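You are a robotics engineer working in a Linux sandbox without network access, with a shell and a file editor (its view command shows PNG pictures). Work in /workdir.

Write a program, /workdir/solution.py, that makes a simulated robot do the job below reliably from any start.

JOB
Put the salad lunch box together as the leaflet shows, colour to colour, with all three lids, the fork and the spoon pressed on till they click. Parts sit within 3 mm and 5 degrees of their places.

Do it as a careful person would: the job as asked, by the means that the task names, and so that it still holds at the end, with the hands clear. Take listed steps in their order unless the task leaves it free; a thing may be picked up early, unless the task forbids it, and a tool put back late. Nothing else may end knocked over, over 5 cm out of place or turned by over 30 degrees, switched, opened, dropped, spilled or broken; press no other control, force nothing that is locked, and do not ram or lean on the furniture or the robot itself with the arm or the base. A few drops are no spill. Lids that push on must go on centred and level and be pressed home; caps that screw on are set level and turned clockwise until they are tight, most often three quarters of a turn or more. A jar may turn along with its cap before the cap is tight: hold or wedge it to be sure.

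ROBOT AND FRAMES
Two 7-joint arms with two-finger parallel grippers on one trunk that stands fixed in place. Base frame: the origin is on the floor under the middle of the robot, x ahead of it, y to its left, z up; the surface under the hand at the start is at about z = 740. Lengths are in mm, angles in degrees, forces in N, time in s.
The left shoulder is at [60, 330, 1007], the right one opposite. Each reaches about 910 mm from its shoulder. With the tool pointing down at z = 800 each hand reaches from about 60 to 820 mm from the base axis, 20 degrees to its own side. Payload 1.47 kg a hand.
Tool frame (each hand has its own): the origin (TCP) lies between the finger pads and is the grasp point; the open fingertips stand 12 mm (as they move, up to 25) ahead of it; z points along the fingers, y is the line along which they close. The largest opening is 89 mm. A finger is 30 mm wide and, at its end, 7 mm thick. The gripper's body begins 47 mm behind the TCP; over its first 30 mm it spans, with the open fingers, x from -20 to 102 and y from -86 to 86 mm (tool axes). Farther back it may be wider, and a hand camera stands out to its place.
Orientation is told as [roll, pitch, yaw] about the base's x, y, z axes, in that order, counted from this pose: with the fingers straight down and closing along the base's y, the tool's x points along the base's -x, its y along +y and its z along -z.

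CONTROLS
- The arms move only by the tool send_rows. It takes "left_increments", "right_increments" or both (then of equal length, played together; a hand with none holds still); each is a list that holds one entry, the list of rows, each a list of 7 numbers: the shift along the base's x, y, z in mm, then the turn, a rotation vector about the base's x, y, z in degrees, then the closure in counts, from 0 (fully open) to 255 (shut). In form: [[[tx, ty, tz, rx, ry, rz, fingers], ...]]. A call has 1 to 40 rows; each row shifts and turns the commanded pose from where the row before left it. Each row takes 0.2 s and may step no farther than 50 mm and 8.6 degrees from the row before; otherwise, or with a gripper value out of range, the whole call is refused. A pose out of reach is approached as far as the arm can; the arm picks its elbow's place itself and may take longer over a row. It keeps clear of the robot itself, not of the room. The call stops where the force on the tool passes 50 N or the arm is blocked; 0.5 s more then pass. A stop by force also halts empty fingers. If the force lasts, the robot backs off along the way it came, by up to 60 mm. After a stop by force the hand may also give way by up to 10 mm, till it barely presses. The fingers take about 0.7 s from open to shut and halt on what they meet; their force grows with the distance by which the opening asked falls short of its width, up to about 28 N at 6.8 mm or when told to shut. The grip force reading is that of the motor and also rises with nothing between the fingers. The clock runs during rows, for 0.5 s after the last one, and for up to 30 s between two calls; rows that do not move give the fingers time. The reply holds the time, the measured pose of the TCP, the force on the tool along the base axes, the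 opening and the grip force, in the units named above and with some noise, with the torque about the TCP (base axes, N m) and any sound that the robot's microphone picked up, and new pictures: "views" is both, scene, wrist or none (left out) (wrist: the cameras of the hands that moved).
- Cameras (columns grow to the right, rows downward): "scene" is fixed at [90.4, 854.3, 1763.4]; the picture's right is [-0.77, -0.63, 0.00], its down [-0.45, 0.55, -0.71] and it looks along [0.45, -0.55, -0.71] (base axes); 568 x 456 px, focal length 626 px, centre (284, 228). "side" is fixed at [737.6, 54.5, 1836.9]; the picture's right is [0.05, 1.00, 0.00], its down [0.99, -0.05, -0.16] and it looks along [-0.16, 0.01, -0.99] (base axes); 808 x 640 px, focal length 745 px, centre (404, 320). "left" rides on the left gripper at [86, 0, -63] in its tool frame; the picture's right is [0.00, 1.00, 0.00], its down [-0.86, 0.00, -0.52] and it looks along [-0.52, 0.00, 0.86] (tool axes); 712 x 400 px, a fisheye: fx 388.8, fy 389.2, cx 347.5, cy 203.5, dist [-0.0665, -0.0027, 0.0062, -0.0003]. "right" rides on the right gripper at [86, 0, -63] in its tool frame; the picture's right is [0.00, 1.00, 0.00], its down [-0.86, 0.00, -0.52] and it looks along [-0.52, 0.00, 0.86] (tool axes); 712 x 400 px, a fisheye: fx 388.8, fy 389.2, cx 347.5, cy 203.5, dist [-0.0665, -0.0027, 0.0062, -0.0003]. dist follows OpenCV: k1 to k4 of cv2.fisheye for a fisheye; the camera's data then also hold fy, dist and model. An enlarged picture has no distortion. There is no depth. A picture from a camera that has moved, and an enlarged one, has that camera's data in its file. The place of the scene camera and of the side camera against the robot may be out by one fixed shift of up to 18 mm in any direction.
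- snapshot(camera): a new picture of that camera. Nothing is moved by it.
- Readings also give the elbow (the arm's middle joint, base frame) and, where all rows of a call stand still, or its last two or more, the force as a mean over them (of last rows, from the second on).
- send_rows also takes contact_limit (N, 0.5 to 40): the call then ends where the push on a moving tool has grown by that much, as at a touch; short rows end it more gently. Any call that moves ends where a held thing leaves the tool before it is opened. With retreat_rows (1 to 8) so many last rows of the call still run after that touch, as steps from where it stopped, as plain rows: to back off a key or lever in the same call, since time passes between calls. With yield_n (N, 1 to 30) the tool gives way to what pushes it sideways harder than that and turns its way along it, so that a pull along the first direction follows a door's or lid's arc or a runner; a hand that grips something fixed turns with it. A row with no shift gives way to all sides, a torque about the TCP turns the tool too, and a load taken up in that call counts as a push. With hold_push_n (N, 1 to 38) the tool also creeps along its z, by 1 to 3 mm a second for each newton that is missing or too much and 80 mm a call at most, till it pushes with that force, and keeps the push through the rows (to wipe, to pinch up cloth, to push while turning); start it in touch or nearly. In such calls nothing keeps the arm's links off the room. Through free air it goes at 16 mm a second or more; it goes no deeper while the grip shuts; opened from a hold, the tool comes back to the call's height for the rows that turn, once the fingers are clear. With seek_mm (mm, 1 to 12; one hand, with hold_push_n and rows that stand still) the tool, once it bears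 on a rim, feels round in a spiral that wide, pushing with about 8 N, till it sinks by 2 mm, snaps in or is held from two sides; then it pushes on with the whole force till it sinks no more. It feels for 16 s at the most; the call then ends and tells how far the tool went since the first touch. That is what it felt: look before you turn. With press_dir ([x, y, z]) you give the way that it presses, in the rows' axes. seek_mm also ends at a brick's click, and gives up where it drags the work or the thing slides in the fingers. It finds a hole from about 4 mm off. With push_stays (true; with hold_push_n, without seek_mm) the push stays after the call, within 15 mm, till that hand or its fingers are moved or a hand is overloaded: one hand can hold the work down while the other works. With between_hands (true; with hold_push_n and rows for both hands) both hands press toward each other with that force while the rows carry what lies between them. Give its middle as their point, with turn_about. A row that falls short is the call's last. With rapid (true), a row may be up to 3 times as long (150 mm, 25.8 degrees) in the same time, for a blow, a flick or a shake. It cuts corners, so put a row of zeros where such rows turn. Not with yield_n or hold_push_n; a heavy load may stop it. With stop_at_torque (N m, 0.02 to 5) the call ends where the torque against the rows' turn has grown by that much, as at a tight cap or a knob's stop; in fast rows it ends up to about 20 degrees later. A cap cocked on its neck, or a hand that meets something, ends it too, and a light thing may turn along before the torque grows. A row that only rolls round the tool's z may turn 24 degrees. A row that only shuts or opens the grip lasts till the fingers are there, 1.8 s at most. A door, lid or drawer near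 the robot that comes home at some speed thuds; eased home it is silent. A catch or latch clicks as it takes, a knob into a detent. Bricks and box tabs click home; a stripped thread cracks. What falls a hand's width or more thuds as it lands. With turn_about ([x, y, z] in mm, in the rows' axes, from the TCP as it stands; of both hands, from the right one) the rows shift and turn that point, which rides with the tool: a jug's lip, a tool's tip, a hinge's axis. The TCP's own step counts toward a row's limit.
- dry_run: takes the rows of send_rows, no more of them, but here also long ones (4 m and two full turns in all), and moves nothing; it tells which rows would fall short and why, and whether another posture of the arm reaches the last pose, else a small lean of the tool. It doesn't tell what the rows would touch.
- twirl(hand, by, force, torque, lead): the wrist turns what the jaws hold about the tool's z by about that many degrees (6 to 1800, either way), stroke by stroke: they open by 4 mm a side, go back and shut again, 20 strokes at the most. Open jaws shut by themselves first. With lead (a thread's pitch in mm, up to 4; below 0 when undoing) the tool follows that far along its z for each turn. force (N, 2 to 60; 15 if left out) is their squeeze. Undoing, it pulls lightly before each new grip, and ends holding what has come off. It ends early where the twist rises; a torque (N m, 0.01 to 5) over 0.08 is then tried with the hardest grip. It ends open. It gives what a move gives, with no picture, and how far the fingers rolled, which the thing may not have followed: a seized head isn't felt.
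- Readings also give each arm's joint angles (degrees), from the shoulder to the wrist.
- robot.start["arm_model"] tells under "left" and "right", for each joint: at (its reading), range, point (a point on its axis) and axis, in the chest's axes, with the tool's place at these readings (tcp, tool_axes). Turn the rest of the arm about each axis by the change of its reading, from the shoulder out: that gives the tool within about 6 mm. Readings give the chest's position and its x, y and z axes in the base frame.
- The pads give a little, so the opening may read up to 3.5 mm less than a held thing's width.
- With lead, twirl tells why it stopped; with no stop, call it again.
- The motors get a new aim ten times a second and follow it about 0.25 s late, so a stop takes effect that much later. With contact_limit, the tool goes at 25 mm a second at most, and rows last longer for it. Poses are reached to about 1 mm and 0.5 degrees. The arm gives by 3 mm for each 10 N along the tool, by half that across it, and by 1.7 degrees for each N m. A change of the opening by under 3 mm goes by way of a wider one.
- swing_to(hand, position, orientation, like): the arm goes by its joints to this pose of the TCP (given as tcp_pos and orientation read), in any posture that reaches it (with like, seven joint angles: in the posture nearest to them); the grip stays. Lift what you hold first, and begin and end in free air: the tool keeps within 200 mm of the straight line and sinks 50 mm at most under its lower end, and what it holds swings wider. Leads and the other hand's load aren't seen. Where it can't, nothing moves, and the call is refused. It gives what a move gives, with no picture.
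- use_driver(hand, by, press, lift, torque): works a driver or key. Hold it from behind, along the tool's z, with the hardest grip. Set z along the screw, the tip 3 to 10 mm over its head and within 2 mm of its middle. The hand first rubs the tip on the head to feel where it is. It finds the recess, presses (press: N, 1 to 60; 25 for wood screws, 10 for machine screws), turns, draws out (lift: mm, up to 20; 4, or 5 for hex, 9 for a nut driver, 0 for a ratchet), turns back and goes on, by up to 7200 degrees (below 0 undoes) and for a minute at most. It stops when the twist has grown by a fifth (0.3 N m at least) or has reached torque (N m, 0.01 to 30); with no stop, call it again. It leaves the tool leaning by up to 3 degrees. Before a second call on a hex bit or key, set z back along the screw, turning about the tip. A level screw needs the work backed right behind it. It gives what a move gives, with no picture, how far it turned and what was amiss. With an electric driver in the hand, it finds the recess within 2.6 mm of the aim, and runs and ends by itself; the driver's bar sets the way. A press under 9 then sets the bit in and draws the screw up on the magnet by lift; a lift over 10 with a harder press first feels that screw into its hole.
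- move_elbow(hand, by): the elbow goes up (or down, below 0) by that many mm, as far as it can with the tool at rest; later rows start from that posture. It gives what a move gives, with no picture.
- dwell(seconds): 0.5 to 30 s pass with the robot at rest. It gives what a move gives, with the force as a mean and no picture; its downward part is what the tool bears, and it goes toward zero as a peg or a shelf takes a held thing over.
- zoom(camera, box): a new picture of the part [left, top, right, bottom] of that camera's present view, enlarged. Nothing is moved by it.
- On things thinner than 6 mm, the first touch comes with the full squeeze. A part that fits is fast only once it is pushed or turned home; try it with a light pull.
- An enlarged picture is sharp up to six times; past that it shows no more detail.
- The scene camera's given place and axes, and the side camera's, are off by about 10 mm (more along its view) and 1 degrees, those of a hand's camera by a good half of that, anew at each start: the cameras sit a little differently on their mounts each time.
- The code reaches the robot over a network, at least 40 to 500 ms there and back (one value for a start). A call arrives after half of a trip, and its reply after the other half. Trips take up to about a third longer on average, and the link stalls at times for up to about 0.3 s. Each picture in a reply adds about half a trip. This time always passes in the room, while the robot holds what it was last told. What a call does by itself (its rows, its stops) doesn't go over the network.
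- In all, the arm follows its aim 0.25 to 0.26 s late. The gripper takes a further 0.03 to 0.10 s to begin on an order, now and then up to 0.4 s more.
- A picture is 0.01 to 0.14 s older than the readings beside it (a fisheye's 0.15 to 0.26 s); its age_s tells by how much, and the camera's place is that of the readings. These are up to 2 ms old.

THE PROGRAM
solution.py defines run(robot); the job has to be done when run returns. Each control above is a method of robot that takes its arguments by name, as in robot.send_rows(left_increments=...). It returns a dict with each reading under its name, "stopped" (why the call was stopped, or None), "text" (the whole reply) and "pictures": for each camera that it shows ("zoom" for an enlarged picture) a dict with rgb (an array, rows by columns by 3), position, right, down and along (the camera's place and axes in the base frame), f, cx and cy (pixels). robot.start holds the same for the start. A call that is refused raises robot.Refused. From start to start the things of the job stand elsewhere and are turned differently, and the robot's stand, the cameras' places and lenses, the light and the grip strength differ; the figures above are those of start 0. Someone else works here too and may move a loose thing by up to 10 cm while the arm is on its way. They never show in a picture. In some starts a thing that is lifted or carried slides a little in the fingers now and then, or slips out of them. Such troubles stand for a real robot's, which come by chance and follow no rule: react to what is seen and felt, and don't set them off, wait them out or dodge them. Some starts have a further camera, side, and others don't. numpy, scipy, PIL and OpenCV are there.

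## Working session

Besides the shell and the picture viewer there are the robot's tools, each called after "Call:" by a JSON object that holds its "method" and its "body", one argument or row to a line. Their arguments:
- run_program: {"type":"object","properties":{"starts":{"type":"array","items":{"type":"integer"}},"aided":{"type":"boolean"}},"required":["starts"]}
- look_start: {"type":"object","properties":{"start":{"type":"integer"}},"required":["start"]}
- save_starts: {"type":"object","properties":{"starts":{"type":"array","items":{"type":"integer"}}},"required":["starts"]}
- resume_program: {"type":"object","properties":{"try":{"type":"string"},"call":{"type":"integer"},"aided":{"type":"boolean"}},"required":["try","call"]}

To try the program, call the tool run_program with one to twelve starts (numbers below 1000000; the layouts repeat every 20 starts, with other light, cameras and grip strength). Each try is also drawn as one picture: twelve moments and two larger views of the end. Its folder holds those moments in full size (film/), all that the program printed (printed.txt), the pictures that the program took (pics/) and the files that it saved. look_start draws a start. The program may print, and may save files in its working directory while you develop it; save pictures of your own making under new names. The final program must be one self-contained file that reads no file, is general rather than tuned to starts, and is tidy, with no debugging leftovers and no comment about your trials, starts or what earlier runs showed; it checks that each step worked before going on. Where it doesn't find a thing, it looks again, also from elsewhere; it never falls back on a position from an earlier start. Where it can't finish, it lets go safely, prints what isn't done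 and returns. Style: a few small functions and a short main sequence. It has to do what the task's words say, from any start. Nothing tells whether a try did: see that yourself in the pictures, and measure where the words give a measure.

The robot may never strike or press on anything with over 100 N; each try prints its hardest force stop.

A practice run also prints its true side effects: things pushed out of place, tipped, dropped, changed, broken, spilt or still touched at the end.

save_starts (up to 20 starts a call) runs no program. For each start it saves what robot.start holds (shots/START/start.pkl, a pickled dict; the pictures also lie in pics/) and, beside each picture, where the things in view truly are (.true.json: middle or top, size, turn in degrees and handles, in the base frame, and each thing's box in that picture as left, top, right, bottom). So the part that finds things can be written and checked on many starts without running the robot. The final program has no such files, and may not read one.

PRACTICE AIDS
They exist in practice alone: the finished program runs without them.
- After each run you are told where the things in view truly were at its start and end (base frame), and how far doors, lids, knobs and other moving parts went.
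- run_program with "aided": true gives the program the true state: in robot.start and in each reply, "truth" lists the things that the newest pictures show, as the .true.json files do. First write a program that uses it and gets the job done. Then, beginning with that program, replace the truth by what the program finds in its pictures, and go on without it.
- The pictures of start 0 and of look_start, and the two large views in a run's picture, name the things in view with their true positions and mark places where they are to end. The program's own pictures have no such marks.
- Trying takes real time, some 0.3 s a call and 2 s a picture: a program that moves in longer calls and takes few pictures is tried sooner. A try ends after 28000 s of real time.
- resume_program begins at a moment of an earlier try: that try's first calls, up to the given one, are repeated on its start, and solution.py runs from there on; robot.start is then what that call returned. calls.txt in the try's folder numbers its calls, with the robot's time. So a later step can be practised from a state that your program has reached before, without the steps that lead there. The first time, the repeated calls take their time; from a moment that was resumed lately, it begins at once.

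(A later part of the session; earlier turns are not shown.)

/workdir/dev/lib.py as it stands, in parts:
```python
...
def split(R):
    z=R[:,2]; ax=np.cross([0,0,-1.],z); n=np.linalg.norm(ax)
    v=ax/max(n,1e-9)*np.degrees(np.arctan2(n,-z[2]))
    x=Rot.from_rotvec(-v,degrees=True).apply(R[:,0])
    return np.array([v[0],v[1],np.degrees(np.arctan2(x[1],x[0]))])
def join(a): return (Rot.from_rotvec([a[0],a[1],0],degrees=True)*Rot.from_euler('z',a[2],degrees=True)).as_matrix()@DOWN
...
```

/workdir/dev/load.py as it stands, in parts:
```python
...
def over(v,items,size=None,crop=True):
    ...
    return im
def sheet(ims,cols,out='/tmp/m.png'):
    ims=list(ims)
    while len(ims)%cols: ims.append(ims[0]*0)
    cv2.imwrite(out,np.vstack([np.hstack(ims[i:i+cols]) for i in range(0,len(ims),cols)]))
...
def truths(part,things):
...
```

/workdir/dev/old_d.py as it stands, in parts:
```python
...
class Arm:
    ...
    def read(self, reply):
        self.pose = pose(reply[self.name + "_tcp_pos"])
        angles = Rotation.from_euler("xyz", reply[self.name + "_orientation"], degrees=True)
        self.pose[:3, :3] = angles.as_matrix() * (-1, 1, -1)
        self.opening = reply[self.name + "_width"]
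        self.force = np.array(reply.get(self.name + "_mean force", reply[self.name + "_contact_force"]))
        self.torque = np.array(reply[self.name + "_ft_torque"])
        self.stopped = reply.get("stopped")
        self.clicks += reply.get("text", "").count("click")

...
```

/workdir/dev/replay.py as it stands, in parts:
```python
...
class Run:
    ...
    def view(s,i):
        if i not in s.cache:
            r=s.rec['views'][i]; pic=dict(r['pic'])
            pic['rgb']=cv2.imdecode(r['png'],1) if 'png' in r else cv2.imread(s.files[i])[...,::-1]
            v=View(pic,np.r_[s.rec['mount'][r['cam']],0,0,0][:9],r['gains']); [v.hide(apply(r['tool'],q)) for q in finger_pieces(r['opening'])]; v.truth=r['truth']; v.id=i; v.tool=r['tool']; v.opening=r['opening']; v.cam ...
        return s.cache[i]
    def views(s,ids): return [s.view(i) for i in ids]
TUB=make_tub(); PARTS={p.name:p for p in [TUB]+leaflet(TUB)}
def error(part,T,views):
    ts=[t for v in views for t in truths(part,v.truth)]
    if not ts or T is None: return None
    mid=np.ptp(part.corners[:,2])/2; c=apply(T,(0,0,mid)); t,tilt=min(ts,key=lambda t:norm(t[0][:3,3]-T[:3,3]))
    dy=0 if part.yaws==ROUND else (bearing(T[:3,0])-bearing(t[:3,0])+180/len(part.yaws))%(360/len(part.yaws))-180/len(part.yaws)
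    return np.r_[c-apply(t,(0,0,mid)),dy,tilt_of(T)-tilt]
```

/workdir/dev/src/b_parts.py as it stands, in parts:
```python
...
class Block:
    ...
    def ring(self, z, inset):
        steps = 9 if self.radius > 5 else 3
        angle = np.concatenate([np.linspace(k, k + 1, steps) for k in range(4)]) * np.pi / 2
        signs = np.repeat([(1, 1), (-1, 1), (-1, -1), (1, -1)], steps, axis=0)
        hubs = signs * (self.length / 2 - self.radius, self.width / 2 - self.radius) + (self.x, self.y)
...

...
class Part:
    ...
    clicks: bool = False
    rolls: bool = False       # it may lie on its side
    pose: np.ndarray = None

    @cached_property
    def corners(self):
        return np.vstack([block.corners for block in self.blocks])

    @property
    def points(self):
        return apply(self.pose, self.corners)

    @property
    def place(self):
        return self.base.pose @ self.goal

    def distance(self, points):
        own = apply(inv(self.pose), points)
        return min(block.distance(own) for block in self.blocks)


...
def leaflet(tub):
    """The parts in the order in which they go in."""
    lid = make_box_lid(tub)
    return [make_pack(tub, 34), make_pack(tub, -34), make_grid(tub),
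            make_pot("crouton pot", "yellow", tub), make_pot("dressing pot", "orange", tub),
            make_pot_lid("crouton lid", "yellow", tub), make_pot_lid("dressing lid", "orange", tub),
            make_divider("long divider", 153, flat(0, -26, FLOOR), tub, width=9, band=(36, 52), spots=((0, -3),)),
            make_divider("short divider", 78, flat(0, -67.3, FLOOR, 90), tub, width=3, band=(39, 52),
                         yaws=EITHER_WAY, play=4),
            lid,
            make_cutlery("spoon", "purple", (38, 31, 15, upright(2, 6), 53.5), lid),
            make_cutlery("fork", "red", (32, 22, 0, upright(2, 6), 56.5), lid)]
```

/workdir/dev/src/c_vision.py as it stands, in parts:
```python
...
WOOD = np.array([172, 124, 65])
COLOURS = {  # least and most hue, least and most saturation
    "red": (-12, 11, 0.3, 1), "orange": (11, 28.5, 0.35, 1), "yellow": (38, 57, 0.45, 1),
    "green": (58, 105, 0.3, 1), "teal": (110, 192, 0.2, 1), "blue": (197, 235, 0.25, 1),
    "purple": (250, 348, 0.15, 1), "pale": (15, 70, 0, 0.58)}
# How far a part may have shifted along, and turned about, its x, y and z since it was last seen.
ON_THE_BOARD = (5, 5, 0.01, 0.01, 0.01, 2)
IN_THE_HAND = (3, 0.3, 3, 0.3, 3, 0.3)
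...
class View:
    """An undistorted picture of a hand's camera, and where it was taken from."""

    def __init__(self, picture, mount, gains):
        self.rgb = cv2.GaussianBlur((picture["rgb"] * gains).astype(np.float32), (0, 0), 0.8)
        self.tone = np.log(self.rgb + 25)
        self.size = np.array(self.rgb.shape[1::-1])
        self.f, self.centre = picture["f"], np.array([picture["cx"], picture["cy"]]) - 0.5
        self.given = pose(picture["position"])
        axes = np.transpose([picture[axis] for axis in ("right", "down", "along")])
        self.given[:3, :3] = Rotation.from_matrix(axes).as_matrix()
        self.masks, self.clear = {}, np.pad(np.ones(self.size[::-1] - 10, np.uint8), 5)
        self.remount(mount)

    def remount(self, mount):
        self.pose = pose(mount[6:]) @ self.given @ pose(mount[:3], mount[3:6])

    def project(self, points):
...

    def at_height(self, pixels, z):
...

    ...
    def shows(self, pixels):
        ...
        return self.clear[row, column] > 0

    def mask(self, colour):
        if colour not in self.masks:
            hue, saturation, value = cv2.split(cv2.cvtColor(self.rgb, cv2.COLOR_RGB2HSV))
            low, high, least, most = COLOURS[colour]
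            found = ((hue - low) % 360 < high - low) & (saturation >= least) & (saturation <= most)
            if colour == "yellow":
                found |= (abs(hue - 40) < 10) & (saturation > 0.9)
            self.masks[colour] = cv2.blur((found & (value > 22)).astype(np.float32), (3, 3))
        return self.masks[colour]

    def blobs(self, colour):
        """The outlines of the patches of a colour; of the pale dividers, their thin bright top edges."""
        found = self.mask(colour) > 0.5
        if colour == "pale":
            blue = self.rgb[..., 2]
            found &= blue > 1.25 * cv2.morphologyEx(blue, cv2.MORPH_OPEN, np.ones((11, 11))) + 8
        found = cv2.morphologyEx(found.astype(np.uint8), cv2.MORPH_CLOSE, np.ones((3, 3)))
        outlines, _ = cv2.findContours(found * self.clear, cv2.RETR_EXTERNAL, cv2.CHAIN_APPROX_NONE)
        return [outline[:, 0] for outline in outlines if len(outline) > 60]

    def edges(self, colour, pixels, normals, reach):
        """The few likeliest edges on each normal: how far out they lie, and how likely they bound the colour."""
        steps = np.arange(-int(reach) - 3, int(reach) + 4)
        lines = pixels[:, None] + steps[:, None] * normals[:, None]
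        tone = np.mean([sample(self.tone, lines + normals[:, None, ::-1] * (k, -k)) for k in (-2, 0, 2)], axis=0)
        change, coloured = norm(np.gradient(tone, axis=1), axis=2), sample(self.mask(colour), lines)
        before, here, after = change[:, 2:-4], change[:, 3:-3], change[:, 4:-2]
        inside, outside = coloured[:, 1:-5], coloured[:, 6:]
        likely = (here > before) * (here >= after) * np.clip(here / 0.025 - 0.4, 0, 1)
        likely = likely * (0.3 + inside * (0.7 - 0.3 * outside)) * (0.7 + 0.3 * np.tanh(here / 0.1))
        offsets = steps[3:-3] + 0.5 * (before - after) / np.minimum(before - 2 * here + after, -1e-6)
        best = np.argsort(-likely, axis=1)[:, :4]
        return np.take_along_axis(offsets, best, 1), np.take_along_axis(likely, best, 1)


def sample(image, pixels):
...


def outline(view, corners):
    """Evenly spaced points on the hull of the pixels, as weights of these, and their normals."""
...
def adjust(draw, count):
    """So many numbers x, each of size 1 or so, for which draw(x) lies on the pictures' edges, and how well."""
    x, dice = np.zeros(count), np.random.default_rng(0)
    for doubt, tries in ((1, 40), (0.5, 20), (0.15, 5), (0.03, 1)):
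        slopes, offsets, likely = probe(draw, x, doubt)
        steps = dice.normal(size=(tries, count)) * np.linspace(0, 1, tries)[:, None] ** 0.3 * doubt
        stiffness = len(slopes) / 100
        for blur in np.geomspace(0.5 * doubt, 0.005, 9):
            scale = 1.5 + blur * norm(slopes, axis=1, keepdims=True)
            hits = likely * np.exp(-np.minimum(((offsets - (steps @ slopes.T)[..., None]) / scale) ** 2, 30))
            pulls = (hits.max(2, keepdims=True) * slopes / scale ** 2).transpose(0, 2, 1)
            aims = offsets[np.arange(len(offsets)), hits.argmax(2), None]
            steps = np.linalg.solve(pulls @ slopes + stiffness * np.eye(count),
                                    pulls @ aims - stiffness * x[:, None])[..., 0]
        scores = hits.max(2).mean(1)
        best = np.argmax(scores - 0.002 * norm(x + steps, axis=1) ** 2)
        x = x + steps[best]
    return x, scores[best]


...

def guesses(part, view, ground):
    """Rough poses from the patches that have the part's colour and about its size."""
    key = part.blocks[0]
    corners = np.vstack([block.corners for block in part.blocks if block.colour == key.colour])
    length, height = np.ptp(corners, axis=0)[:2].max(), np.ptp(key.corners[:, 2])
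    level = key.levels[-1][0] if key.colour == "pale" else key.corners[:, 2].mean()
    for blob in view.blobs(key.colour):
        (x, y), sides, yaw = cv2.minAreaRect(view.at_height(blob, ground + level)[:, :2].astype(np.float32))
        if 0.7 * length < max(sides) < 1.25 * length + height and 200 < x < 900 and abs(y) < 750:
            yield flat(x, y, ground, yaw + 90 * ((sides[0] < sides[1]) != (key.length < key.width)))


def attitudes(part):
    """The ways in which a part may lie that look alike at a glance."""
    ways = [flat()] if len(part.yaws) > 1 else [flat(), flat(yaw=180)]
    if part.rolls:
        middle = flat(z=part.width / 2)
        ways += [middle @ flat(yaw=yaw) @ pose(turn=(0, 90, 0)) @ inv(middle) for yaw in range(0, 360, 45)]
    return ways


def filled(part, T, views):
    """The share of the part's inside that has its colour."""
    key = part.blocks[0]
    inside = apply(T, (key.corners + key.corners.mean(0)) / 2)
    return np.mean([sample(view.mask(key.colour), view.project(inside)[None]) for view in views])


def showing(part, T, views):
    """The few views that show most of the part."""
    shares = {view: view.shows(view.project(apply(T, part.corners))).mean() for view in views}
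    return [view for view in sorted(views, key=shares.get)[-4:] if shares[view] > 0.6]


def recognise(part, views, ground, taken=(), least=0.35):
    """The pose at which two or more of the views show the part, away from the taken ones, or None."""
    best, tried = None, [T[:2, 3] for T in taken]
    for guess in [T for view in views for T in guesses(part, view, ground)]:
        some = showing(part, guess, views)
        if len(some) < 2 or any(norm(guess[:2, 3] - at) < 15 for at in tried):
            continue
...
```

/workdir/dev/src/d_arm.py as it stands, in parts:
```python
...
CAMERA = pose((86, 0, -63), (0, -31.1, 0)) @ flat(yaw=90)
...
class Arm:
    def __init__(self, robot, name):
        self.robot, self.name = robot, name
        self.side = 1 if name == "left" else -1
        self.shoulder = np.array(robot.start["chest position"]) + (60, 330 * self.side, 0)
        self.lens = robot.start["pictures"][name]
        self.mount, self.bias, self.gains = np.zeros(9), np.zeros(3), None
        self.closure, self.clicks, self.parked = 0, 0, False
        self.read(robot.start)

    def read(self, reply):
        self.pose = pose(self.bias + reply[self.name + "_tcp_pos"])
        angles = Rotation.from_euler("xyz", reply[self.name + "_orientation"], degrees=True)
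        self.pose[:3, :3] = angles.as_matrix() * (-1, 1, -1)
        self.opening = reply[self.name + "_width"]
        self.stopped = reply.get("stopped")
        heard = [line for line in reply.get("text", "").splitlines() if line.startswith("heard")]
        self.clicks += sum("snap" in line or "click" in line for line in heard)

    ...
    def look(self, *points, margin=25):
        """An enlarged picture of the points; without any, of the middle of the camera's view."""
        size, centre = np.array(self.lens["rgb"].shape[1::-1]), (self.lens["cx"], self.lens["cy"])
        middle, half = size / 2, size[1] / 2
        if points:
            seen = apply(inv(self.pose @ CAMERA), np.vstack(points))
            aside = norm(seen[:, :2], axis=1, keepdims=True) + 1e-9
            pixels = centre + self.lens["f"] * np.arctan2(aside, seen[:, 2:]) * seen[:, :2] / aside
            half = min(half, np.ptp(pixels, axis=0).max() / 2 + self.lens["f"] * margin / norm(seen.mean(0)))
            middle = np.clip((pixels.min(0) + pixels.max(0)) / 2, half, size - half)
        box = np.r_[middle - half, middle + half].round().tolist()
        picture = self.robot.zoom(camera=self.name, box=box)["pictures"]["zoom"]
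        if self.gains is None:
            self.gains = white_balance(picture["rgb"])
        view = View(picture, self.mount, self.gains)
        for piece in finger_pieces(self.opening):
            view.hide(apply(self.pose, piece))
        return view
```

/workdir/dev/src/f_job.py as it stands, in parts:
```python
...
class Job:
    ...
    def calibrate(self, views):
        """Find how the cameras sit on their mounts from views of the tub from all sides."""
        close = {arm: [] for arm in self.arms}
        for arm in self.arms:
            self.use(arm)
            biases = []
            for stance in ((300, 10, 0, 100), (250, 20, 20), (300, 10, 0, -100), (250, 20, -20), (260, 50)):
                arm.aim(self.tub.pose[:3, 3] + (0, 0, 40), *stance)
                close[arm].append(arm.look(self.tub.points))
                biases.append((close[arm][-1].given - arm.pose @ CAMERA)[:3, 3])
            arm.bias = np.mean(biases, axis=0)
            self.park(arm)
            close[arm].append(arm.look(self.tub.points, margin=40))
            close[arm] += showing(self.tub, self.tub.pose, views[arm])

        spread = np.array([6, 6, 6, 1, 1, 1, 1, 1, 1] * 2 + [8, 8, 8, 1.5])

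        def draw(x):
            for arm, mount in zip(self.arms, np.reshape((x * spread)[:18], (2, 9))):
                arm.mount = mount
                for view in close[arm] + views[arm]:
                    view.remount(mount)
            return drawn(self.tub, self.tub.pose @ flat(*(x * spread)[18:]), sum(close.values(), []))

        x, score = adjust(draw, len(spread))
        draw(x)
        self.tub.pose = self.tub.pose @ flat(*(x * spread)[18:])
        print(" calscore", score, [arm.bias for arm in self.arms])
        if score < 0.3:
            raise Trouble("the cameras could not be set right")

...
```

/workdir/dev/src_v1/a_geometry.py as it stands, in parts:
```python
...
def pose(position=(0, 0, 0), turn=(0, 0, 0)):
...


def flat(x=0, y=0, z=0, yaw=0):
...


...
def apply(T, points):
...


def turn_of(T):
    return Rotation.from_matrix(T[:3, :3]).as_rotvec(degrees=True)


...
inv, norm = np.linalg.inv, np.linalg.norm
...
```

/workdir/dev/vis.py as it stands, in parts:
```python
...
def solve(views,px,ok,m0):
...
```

```bash
cd /workdir/dev; python3 - <<'EOF'
p='/workdir/dev/src/c_vision.py'; s=open(p).read()
s=s.replace('''    def __init__(self, picture, mount, gains):
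        self.rgb = cv2.GaussianBlur((picture["rgb"] * gains).astype(np.float32), (0, 0), 0.8)
        self.tone = np.log(self.rgb + 25)
        self.size = np.array(self.rgb.shape[1::-1])
''','''    def __init__(self, picture, position, mount, gains):
        self.raw, self.gains = picture["rgb"], np.float32(gains)
        self.tone = (np.log(self.rgb + 25) * 1e4).astype(np.uint16)
        self.size = np.array(self.raw.shape[1::-1])
''').replace('pose(picture["position"])','pose(position)').replace('''    def remount(self, mount):
        self.pose = pose(mount[6:]) @ self.given @ pose(mount[:3], mount[3:6])
''','''    @property
    def rgb(self):
        return cv2.GaussianBlur(self.raw * self.gains, (0, 0), 0.8)

    def remount(self, mount):
        self.pose = self.given @ pose(mount[:3], mount[3:])
''').replace('cv2.blur((found & (value > 22)).astype(np.float32), (3, 3))','cv2.blur((found & (value > 22)) * np.uint8(255), (3, 3))')
s=s.replace('self.mask(colour) > 0.5','self.mask(colour) > 127')
s=s.replace('norm(np.gradient(tone, axis=1), axis=2), sample(self.mask(colour), lines)','norm(np.gradient(tone, axis=1), axis=2) / 1e4, sample(self.mask(colour), lines) / 255')
s=s.replace('view.project(inside)[None]) for view in views])','view.project(inside)[None]) for view in views]) / 255')
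s=s.replace('''        stiffness = len(slopes) / 100
''','''        stiffness, squares = len(slopes) / 100, slopes[:, None] * slopes[..., None]
''').replace('''            pulls = (hits.max(2, keepdims=True) * slopes / scale ** 2).transpose(0, 2, 1)
            aims = offsets[np.arange(len(offsets)), hits.argmax(2), None]
            steps = np.linalg.solve(pulls @ slopes + stiffness * np.eye(count),
                                    pulls @ aims - stiffness * x[:, None])[..., 0]
''','''            weights, aims = hits.max(2) / scale.T ** 2, offsets[np.arange(len(offsets)), hits.argmax(2)]
            steps = np.linalg.solve(np.tensordot(weights, squares, 1) + stiffness * np.eye(count),
                                    (weights * aims @ slopes - stiffness * x)[..., None])[..., 0]
''')
open(p,'w').write(s)
p='/workdir/dev/src/d_arm.py'; s=open(p).read()
s=s.replace("self.mount, self.bias, self.gains = np.zeros(9), np.zeros(3), None","self.mount, self.gains = np.zeros(6), None").replace('pose(self.bias + reply[','pose(reply[').replace("View(picture, self.mount","View(picture, (self.pose @ CAMERA)[:3, 3], self.mount")
open(p,'w').write(s)
p='/workdir/dev/src/f_job.py'; s=open(p).read()
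s=s.replace("            biases = []\n","").replace('''                biases.append((close[arm][-1].given - arm.pose @ CAMERA)[:3, 3])
            arm.bias = np.mean(biases, axis=0)
''','').replace("[6, 6, 6, 1, 1, 1, 1, 1, 1] * 2","[7, 7, 9, 0.8, 0.8, 0.8] * 2").replace("[:18], (2, 9)","[:12], (2, 6)").replace("[18:]","[12:]").replace('        print(" calscore", score, [arm.bias for arm in self.arms])\n','')
open(p,'w').write(s)
p='/workdir/dev/replay.py'; s=open(p).read()
s=s.replace("v=View(pic,np.r_[s.rec['mount'][r['cam']],0,0,0][:9],r['gains']);","v=View(pic,s.position(r),s.rec['mount'][r['cam']][:6],r['gains']);")
s=s.replace("    def views(s,ids)","""    def position(s,r):
        first=[v for v in s.rec['views'] if v['cam']==r['cam']][:4]
        return r['pic']['position']-np.mean([v['pic']['position']-(v['tool']@CAMERA)[:3,3] for v in first],axis=0)
    def views(s,ids)""")
open(p,'w').write(s)
EOF
cat > /tmp/col.py <<'EOF'
exec(open('/workdir/dev/replay.py').read())
H={k:np.zeros((100,180)) for k in ('orange','yellow','wood')}
for n in (25,27,30,31,33,36,39):
  r=Run(f'013_start{n}'); tr=sum([v['truth'] for v in r.rec['views']],[])
  for name in ('dressing lid','crouton lid','dressing pot','crouton pot'):
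    p=PARTS[name]; T,tilt=truths(p,tr)[0]
    if tilt: continue
    for v in r.views(list(range(12))+r.rec['inspect'][name]):
        q=v.project(apply(T,p.corners))
        if v.shows(q).mean()<.9: continue
        hsv=cv2.cvtColor(v.rgb,cv2.COLOR_RGB2HSV); b=p.blocks[0]; z=b.levels[-1][0]
        pts=np.vstack([b.ring(z,i) for i in ((1.3,1.7) if b.wall else (3,8,14,20))]); inside=np.vstack([v.project(apply(T,pts))]+([(q-q.mean(0))*k+q.mean(0) for k in (.5,.8)] if b.wall else []))
        w,nn=outline(v,q); out=np.vstack([w@q+nn*k for k in (6,14,30)])
        for k,P in ((b.colour,inside),('wood',out)):
            h,s,_=sample(hsv,P[None])[0].T; H[k]+=np.histogram2d(s,h,(100,180),((0,1),(10,55)))[0]
im=np.stack([np.log1p(H[k])/np.log1p(H[k].max()*.3) for k in ('wood','yellow','orange')],-1)
im=cv2.resize(np.clip(im*255,0,255).astype(np.uint8),None,fx=5,fy=5,interpolation=0)
for h in range(15,55,5): cv2.line(im,((h-10)*20,0),((h-10)*20,500),(90,90,90)); cv2.putText(im,str(h),((h-10)*20,15),0,.5,(255,255,255))
for s in range(1,10): cv2.line(im,(0,s*50),(900,s*50),(90,90,90)); cv2.putText(im,str(s/10),(0,s*50),0,.5,(255,255,255))
cv2.imwrite('/tmp/m.png',im)
EOF
python3 /tmp/col.py
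```

```text
(no output)
```

View /tmp/m.png

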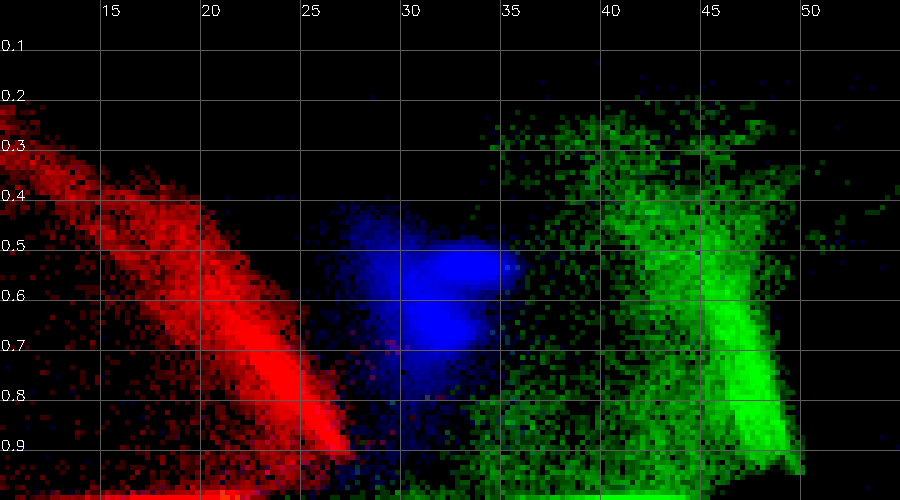

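```bash
cd /workdir/dev; python3 - <<'EOF'
p='/workdir/dev/src/c_vision.py'; s=open(p).read()
a=s.index('COLOURS ='); b=s.index('# How far a part')
s=s[:a]+'''COLOURS = {  # ranges of least and most hue, least and most saturation
    "red": [(-12, 11, 0.3, 1)], "orange": [(8, 25, 0.2, 1), (8, 29, 0.75, 1)],
    "yellow": [(38, 57, 0.25, 1), (33, 57, 0.8, 1)], "green": [(58, 105, 0.3, 1)], "teal": [(110, 192, 0.2, 1)],
    "blue": [(197, 235, 0.25, 1)], "purple": [(250, 348, 0.15, 1)], "pale": [(15, 70, 0, 0.58)]}
'''+s[b:]
a=s.index('            low, high, least, most = COLOURS'); b=s.index('            self.masks[colour] =')
s=s[:a]+'''            found = np.any([((hue - low) % 360 < high - low) & (saturation >= least) & (saturation <= most)
                            for low, high, least, most in COLOURS[colour]], axis=0)
'''+s[b:]
a=s.index('def guesses(')
s=s[:a]+'''def guesses(part, view, ground):
    """Rough poses from the patches that have the part's colour and about its size."""
    key = part.blocks[0]
    corners = np.vstack([block.corners for block in part.blocks if block.colour == key.colour])
    (width, length), height = sorted(np.ptp(corners, axis=0)[:2]), np.ptp(key.corners[:, 2])
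    level = key.levels[-1][0] if key.colour == "pale" else key.corners[:, 2].mean()
    for blob in view.blobs(key.colour):
        (x, y), sides, yaw = cv2.minAreaRect(view.at_height(blob, ground + level)[:, :2].astype(np.float32))
        if 0.7 * length < max(sides) < 1.25 * length + height and min(sides) > 0.6 * width and 200 < x < 900:
            yield flat(x, y, ground, yaw + 90 * ((sides[0] < sides[1]) != (key.length < key.width)))


def attitudes(part):
    """The ways in which a part may lie that look alike at a glance."""
    ways = [flat()] if len(part.yaws) > 1 else [flat(), flat(yaw=180)]
    if part.rolls:
        middle = flat(z=part.width / 2)
        ways += [middle @ flat(yaw=yaw) @ pose(turn=(0, tilt, 0)) @ inv(middle)
                 for tilt, pitch in ((25, 90), (90, 30)) for yaw in range(0, 360, pitch)]
    return ways


def filled(part, T, views):
    """The share of the part's inside that has its colour."""
    key = part.blocks[0]
    inside = apply(T, (key.corners + key.corners.mean(0)) / 2)
    return np.mean([sample(view.mask(key.colour), view.project(inside)[None]) for view in views]) / 255


def showing(part, T, views):
    """The few views that show most of the part."""
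    shares = {view: view.shows(view.project(apply(T, part.corners))).mean() for view in views}
    return [view for view in sorted(views, key=shares.get)[-4:] if shares[view] > 0.6]


def recognise(part, views, ground, taken=(), least=0.35):
    """The pose at which two or more of the views show the part, away from the taken ones, or None."""
    best, tried = None, []
    for guess in [T for view in views for T in guesses(part, view, ground)]:
        some = showing(part, guess, views)
        if len(some) < 2 or filled(part, guess, some) < 0.25 or any(apart(guess, T) < 12 for T in tried):
            continue
        tried.append(guess)
        for way in attitudes(part):
            T, score = fit(part, guess @ way, some, ANYHOW)
            score *= 0.5 + 0.5 * filled(part, T, some)
            if (score > least and apply(T, part.corners)[:, 2].min() > TABLE - 8
                    and all(apart(T, other) > 25 for other in taken)):
                best, least = T, score
    return best

'''
s=s.replace("ON_THE_BOARD =","ANYHOW = (8, 8, 8, 7, 7, 7)\nON_THE_BOARD =")
open(p,'w').write(s)
p='/workdir/dev/src/a_geometry.py'; s=open(p).read()
s=s.replace('''def turn_of(T):''','''def apart(T, other):
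    return norm((T - other)[:3, 3])


def turn_of(T):''')
open(p,'w').write(s)
EOF
cat > evalrec.py <<'EOF'
exec(open('/workdir/dev/replay.py').read())
import resource
names=sys.argv[2].split(',') if len(sys.argv)>2 else None
oldfit=fit; LOG=[]
def fit(part,T,views,spread):
    F,s=oldfit(part,T,views,spread); LOG.append((F,s*(.5+.5*filled(part,F,views)))); return F,s
for n in sys.argv[1].split(','):
  r=Run(f'013_start{n}'); allv=r.views(range(12))
  for name,p in PARTS.items():
    if name=='tub' or names and not any(k in name for k in names): continue
    o=f"{name:14s}{n}"
    for ids in (range(12),r.rec['inspect'][name]):
        vs=r.views(ids); LOG.clear(); t=time.time(); F=recognise(p,vs,751.5,least=.1)
        if F is None: o+=' | none'+' '*45; continue
        s=[s for T,s in LOG if T is F][0]
        other=max([s for T,s in LOG if apply(T,p.corners)[:,2].min()>732 and (norm(error(p,T,allv+vs)[:3])>15 or abs(error(p,T,allv+vs)[3:]).max()>30)]+[0])
        o+=f" | {s:.2f} ({other:.2f}) "+' '.join(f"{x:5.1f}" for x in error(p,F,allv+vs))+f" {time.time()-t:4.1f}s"
    print(o,flush=True)
print(resource.getrusage(0).ru_maxrss//1024,'MB')
EOF
export OMP_NUM_THREADS=1 OPENBLAS_NUM_THREADS=1; (python3 evalrec.py 25,27,30,31 > /tmp/a.txt & python3 evalrec.py 33,36,39 > /tmp/b.txt; wait); sort /tmp/a.txt /tmp/b.txt
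```

```text
405 MB
406 MB
box lid       25 | 0.45 (0.13)  -0.6  -0.9  -1.4  -0.7   2.8  2.0s | 0.44 (0.11)  -0.7  -0.5  -2.1  -0.5   0.2  0.6s
box lid       27 | 0.50 (0.12)  -0.5  -0.3  -1.5  -0.2   1.0  0.7s | 0.43 (0.12)  -0.3   0.0  -2.1  -0.2   1.8  0.5s
box lid       30 | 0.50 (0.14)  -0.2  -0.3  -1.1   0.0   0.8  1.7s | 0.45 (0.11)  -0.0  -0.3  -1.6   0.1   1.3  0.5s
box lid       31 | 0.50 (0.12)  -0.6  -0.6  -1.5  -0.2   0.5  1.4s | 0.41 (0.09)  -0.3  -0.4  -1.6  -0.4   0.6  0.5s
box lid       33 | 0.52 (0.12)  -0.2  -0.3  -0.6   0.2   2.3  1.1s | 0.45 (0.10)  -0.3  -0.6  -1.6  -0.0   0.4  0.6s
box lid       36 | 0.47 (0.13)  -0.4  -0.7  -1.5  -0.1   0.8  2.0s | 0.43 (0.11)  -0.2  -0.2  -2.9  -0.0   0.5  0.5s
box lid       39 | 0.50 (0.14)  -0.7  -0.1  -1.7   0.6   0.8  1.2s | 0.45 (0.12)  -0.5  -0.1  -2.3   0.5   0.5  0.5s
crouton lid   25 | 0.85 (0.30)  -0.4  -0.1  -1.1   0.0   0.7  0.2s | 0.82 (0.42)  -0.4  -0.4  -1.1   0.0   0.8  0.2s
crouton lid   27 | 0.85 (0.32)  -0.6  -0.5  -1.6   0.0   0.4  0.3s | 0.77 (0.00)  -0.4  -0.1  -1.5   0.0   2.2  0.1s
crouton lid   30 | 0.83 (0.37)  -0.3  -0.2  -0.7   0.0   1.4  0.2s | 0.78 (0.19)  -0.1  -0.0  -1.2   0.0   2.1  0.1s
crouton lid   31 | 0.83 (0.27)  -0.3   0.3  -1.1   0.0   0.9  0.2s | 0.78 (0.00)  -0.4   0.1  -1.4   0.0   2.1  0.1s
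crouton lid   33 | 0.76 (0.40)  -0.4  -0.0  -1.1   0.0   2.4  0.2s | 0.80 (0.02)  -0.2  -0.2  -1.5   0.0   1.5  0.2s
crouton lid   36 | 0.80 (0.35)  -0.5  -0.3  -0.7   0.0   0.9  0.1s | 0.79 (0.33)  -0.4  -0.3  -1.5   0.0   1.1  0.2s
crouton lid   39 | 0.80 (0.30)  -0.4  -0.2  -1.0   0.0   1.1  0.3s | 0.85 (0.00)  -0.3   1.3  -0.5   0.0   0.4  0.1s
crouton pot   25 | 0.68 (0.34)  -0.2   0.3  -0.5   0.0   1.3  4.8s | 0.68 (0.25)  -0.2  -0.5   0.1   0.0   0.2  2.3s
crouton pot   27 | 0.72 (0.32)  -0.2  -0.5  -0.3   0.0   0.3  6.8s | 0.75 (0.26)  -0.4  -0.2   0.1   0.0   0.1  1.8s
crouton pot   30 | 0.72 (0.35)  -0.5   0.0   0.0   0.0   0.7  6.6s | 0.77 (0.26)  -0.1  -0.1   0.1   0.0   0.6  1.1s
crouton pot   31 | 0.69 (0.32)  -0.5   0.0   0.1   0.0   0.5  4.8s | 0.67 (0.24)  -0.4   0.3  -0.4   0.0   0.9  1.0s
crouton pot   33 | 0.77 (0.33)  -0.1  -0.2  -0.0   0.0   0.2  6.0s | 0.70 (0.24)  -0.0   0.4   0.2   0.0   0.8  1.4s
crouton pot   36 | 0.75 (0.37)  -0.7  -0.4   0.0   0.0   0.7  5.5s | 0.75 (0.28)  -0.0  -0.2  -0.4   0.0   0.5  2.0s
crouton pot   39 | 0.71 (0.34)  -0.3  -0.4   0.9   0.0   0.2  5.9s | 0.66 (0.28)  -0.7   0.9   0.3   0.0   0.2  1.1s
drain grid    25 | 0.74 (0.07)  -0.4  -0.2  -0.8  -0.3   0.4  0.4s | 0.72 (0.00)  -0.2  -0.1  -0.7  -0.3   0.5  0.2s
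drain grid    27 | 0.76 (0.00)  -0.8  -0.5  -0.7  -0.3   0.6  0.3s | 0.75 (0.00)  -0.3  -0.1  -0.9  -0.2   0.3  0.1s
drain grid    30 | 0.79 (0.00)  -0.0  -0.1   0.1   0.2   0.4  0.3s | 0.78 (0.00)  -0.1   0.0  -1.0   0.2   0.2  0.1s
drain grid    31 | 0.73 (0.00)  -0.2  -0.2  -0.6  -0.5   0.8  0.3s | 0.69 (0.00)  -0.1   0.2  -0.8  -0.5   0.2  0.1s
drain grid    33 | 0.71 (0.32)  -0.0  -0.2  -0.8  -0.0   0.2  0.6s | 0.70 (0.00)  -0.0  -0.3  -1.1  -0.0   0.3  0.2s
drain grid    36 | 0.70 (0.00)  -0.6  -0.2  -0.7   0.5   0.7  0.3s | 0.69 (0.00)  -0.1   0.3  -1.1   0.4   0.7  0.1s
drain grid    39 | 0.70 (0.00)  -0.9  -0.0   1.6   0.6   0.4  0.3s | 0.76 (0.00)  -0.8   0.1   0.7   0.7   0.4  0.1s
dressing lid  25 | 0.76 (0.26)  -0.7  -0.3  -1.7   0.0   1.7  0.2s | 0.74 (0.30)  -0.5  -0.2  -1.6   0.0   2.1  0.2s
dressing lid  27 | 0.79 (0.36)  -0.4  -0.3  -1.5   0.0   2.1  0.1s | 0.79 (0.30)  -0.5  -0.1  -1.2   0.0   2.1  0.2s
dressing lid  30 | 0.80 (0.34)  -0.1  -0.2  -0.5   0.0   2.4  0.1s | 0.80 (0.00)   0.2  -0.2  -1.0   0.0   2.2  0.1s
dressing lid  31 | 0.74 (0.27)  -0.2   0.2  -0.8   0.0   2.0  0.2s | 0.76 (0.00)  -0.2   0.1  -1.2   0.0   2.3  0.1s
dressing lid  33 | 0.81 (0.21)  -0.2  -0.4  -0.9   0.0   1.6  0.1s | 0.76 (0.00)   0.0  -0.1  -1.3   0.0   1.9  0.1s
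dressing lid  36 | 0.60 (0.34)   0.2  -0.5  -5.9   0.0 -14.4  0.2s | 0.55 (0.36)   0.1  -0.6  -4.2   0.0 -11.8  0.2s
dressing lid  39 | 0.79 (0.36)  -0.4  -0.1   0.5   0.0   1.9  0.3s | 0.82 (0.28)  -0.7   1.0  -0.8   0.0   1.2  0.2s
dressing pot  25 | 0.69 (0.31)  -0.4   0.0  -0.4   0.0   1.1  6.4s | 0.68 (0.24)  -0.5  -0.0  -0.1   0.0   0.8  2.0s
dressing pot  27 | 0.70 (0.34)  -0.3  -0.5  -0.2   0.0   0.7  3.8s | 0.74 (0.28)  -0.5   0.1   0.2   0.0   1.0  2.1s
dressing pot  30 | 0.74 (0.33)   0.0  -0.1   0.6   0.0   0.7  2.1s | 0.75 (0.27)   0.1  -0.3   0.1   0.0   0.2  1.0s
dressing pot  31 | 0.68 (0.31)  -0.2  -0.1  -0.2   0.0   0.5  3.4s | 0.64 (0.23)  -0.0   0.0  -0.2   0.0   0.2  1.9s
dressing pot  33 | 0.67 (0.32)  -0.0  -0.4  -0.5   0.0   0.4  5.5s | 0.69 (0.24)   0.1   0.2  -0.3   0.0   0.3  2.1s
dressing pot  36 | 0.70 (0.31)  -0.3  -0.0  -0.1   0.0   0.7  2.9s | 0.72 (0.25)  -0.2  -0.2   0.1   0.0   0.5  2.0s
dressing pot  39 | 0.50 (0.34)  -0.5  -0.3   1.9   0.0   0.2  6.4s | 0.50 (0.28)  -1.0   0.5   0.2   0.0   0.8  3.2s
fork          25 | 0.51 (0.32)  -0.7   0.4  -1.3   0.0   4.8  0.7s | 0.51 (0.31)  -0.4   0.3  -1.7  -0.0   2.3  0.2s
fork          27 | 0.54 (0.35)  -0.8   0.4  -2.0   0.1   4.2  0.3s | 0.58 (0.37)  -0.5   0.4  -1.6   0.1   1.7  0.2s
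fork          30 | 0.54 (0.32)  -0.4   0.5  -1.2  -0.1   2.4  0.2s | 0.58 (0.38)  -0.1   0.3  -1.0  -0.2   2.7  0.2s
fork          31 | 0.58 (0.37)  -0.3   1.0  -2.8  -0.4   1.5  0.7s | 0.58 (0.33)  -0.2   0.5  -1.5  -0.2   2.2  0.2s
fork          33 | 0.59 (0.36)  -0.4   0.4  -2.6  -0.1   2.7  0.4s | 0.58 (0.35)   0.0   0.3  -1.3   0.0   1.2  0.2s
fork          36 | 0.52 (0.34)  -0.4   0.4  -1.1  -0.1   3.1  0.2s | 0.59 (0.37)  -0.3   0.2  -0.8  -0.1   1.7  0.2s
fork          39 | 0.56 (0.32)  -0.2   0.4  -0.0   0.1   2.1  0.2s | 0.57 (0.35)  -1.0   1.1  -1.5   0.1   1.6  0.2s
freezer pack  25 | 0.65 (0.00)  -0.1  -0.0  -1.2  -0.0   0.8  0.5s | 0.62 (0.00)   0.0  -0.8  -0.7  -0.0   0.2  0.2s
freezer pack  27 | 0.62 (0.00)  -0.0  -0.1  -0.7   0.1   2.9  0.3s | 0.63 (0.00)  -0.3  -0.2  -0.1   0.2   0.2  0.1s
freezer pack  30 | 0.68 (0.00)  -0.2  -0.2   0.1  -0.0   0.4  0.3s | 0.66 (0.00)  -0.1  -0.3  -0.4  -0.1   0.2  0.1s
freezer pack  31 | 0.59 (0.07)  -0.4   0.6  -0.8  -0.1  -0.3  0.4s | 0.56 (0.00)  -0.3   0.5  -0.2  -0.3  -0.2  0.1s
freezer pack  33 | 0.65 (0.00)   0.4  -0.2  -0.9  -0.0   0.3  0.4s | 0.65 (0.00)   0.0  -0.1  -0.7  -0.2   0.5  0.3s
freezer pack  36 | 0.69 (0.00)  -0.2  -0.3  -0.3  -0.0   0.3  0.4s | 0.68 (0.00)   0.0   0.0  -1.1   0.0   0.6  0.2s
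freezer pack  39 | 0.69 (0.00)  -0.7   0.8   3.0   0.1   0.2  0.3s | 0.65 (0.00)  -0.4   1.8  -0.0   0.2   1.1  0.2s
long divider  25 | 0.62 (0.62)  95.5 240.1   1.3  90.4   5.6  1.1s | 0.61 (0.61)  -0.4   0.3  -0.4  -0.1   0.4  0.2s
long divider  27 | 0.60 (0.60)  -0.4  -0.4  -1.5   0.0   1.8  0.4s | 0.55 (0.55)  -0.5  -0.4  -0.4   0.1   2.6  0.2s
long divider  30 | 0.55 (0.55)  -0.3  -0.6  -1.2 179.9   2.1  0.5s | 0.49 (0.49)  -0.1  -0.6  -0.8 180.0   2.7  0.2s
long divider  31 | 0.53 (0.53)  -0.4   0.5  -0.7  -0.1   0.6  0.4s | 0.40 (0.40)  -0.1   0.6  -1.2  -0.1   0.5  0.2s
long divider  33 | 0.60 (0.60)  -0.3  -1.6  -0.0 -180.0   4.6  0.5s | 0.55 (0.55)  -0.1   0.2  -0.7 -180.0   0.3  0.2s
long divider  36 | 0.51 (0.51)  -0.5   0.0  -0.6 180.0   1.0  0.7s | 0.53 (0.53)  -0.5  -0.6  -1.0 -180.0   2.7  0.2s
long divider  39 | 0.59 (0.59)  -0.1   0.5  -0.3 -179.9   0.1  0.6s | 0.52 (0.52)  -0.2   1.9  -0.2 -179.9   0.6  0.2s
short divider 25 | 0.62 (0.60)   0.2  -0.4  -2.4  -0.1   0.2  0.6s | 0.48 (0.00)  -0.1  -0.6  -1.2  -0.0   0.6  0.1s
short divider 27 | 0.60 (0.00)   0.2  -0.2  -1.4   0.0   1.6  0.1s | 0.42 (0.00)  -0.3  -0.2  -1.1   0.1   0.1  0.1s
short divider 30 | 0.64 (0.60)   0.0  -0.6  -0.5  -0.0   0.4  0.4s | 0.54 (0.00)  -0.1  -0.2  -1.6  -0.1   0.3  0.1s
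short divider 31 | 0.59 (0.57)   1.0  -1.0  -1.5  -0.1   2.1  0.3s | 0.54 (0.11)  -0.3  -0.3  -1.3  -0.1   0.4  0.1s
short divider 33 | 0.61 (0.55)   4.4  -0.4  -1.1  -0.0   9.4  0.4s | 0.49 (0.30)  -0.3  -0.2  -1.1  -0.1   0.5  0.3s
short divider 36 | 0.66 (0.58)  -0.1  -0.6  -0.8   0.0   0.3  0.6s | 0.44 (0.35)  -2.0  -0.1  -1.9   0.1   4.1  0.2s
short divider 39 | 0.64 (0.64) -25.6 -523.2  -0.9 -89.9   3.1  0.6s | 0.41 (0.25)  -3.1   0.5  -1.2   0.1   4.3  0.2s
spoon         25 | 0.63 (0.32)  -0.5   0.4   0.4  -0.1   3.3  0.2s | 0.58 (0.29)  -0.6   0.5  -1.0   0.0   3.6  0.2s
spoon         27 | 0.64 (0.32)  -0.6   0.3  -0.6   0.2   0.4  0.3s | 0.65 (0.30)  -0.3   0.3   0.1  -0.1   2.8  0.2s
spoon         30 | 0.65 (0.32)  -0.5   0.5   0.1   0.1   1.9  0.2s | 0.67 (0.31)  -0.2   0.2  -0.3  -0.0   2.2  0.2s
spoon         31 | 0.62 (0.32)  -0.5   0.9  -0.1   0.2   0.6  0.2s | 0.64 (0.31)  -0.2   0.6  -0.3  -0.1   2.0  0.2s
spoon         33 | 0.64 (0.33)  -0.4   0.7  -0.1   0.2   0.2  0.4s | 0.65 (0.32)  -0.3   0.6  -0.7  -0.1   0.8  0.2s
spoon         36 | 0.60 (0.30)  -0.5   0.4   0.5  -0.1   0.7  0.2s | 0.61 (0.29)  -0.5   0.3  -0.5   0.1   3.7  0.2s
spoon         39 | 0.64 (0.33)  -0.5   0.5  -1.0   0.2   3.5  0.4s | 0.65 (0.32)  -0.2   0.8  -0.2   0.0   2.0  0.2s
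```

```bash
cd /workdir/dev; cat > /tmp/t.py <<'EOF'
exec(open('/workdir/dev/replay.py').read())
ims=[]
r=Run('013_start27')
for name in ('long divider','box lid','dressing lid'):
    p=PARTS[name]; vs=r.views(r.rec['inspect'][name]); T=truths(p,sum([v['truth'] for v in r.rec['views']],[]))[0][0]
    F,s=fit(p,T,vs,np.array([1,1,.3,.1,.1,1]))
    for v in vs: ims.append(over(v,[(p,F)],480))
sheet(ims,3)
EOF
python3 /tmp/t.py | cut -c1-250
```

```text
(no output)
```

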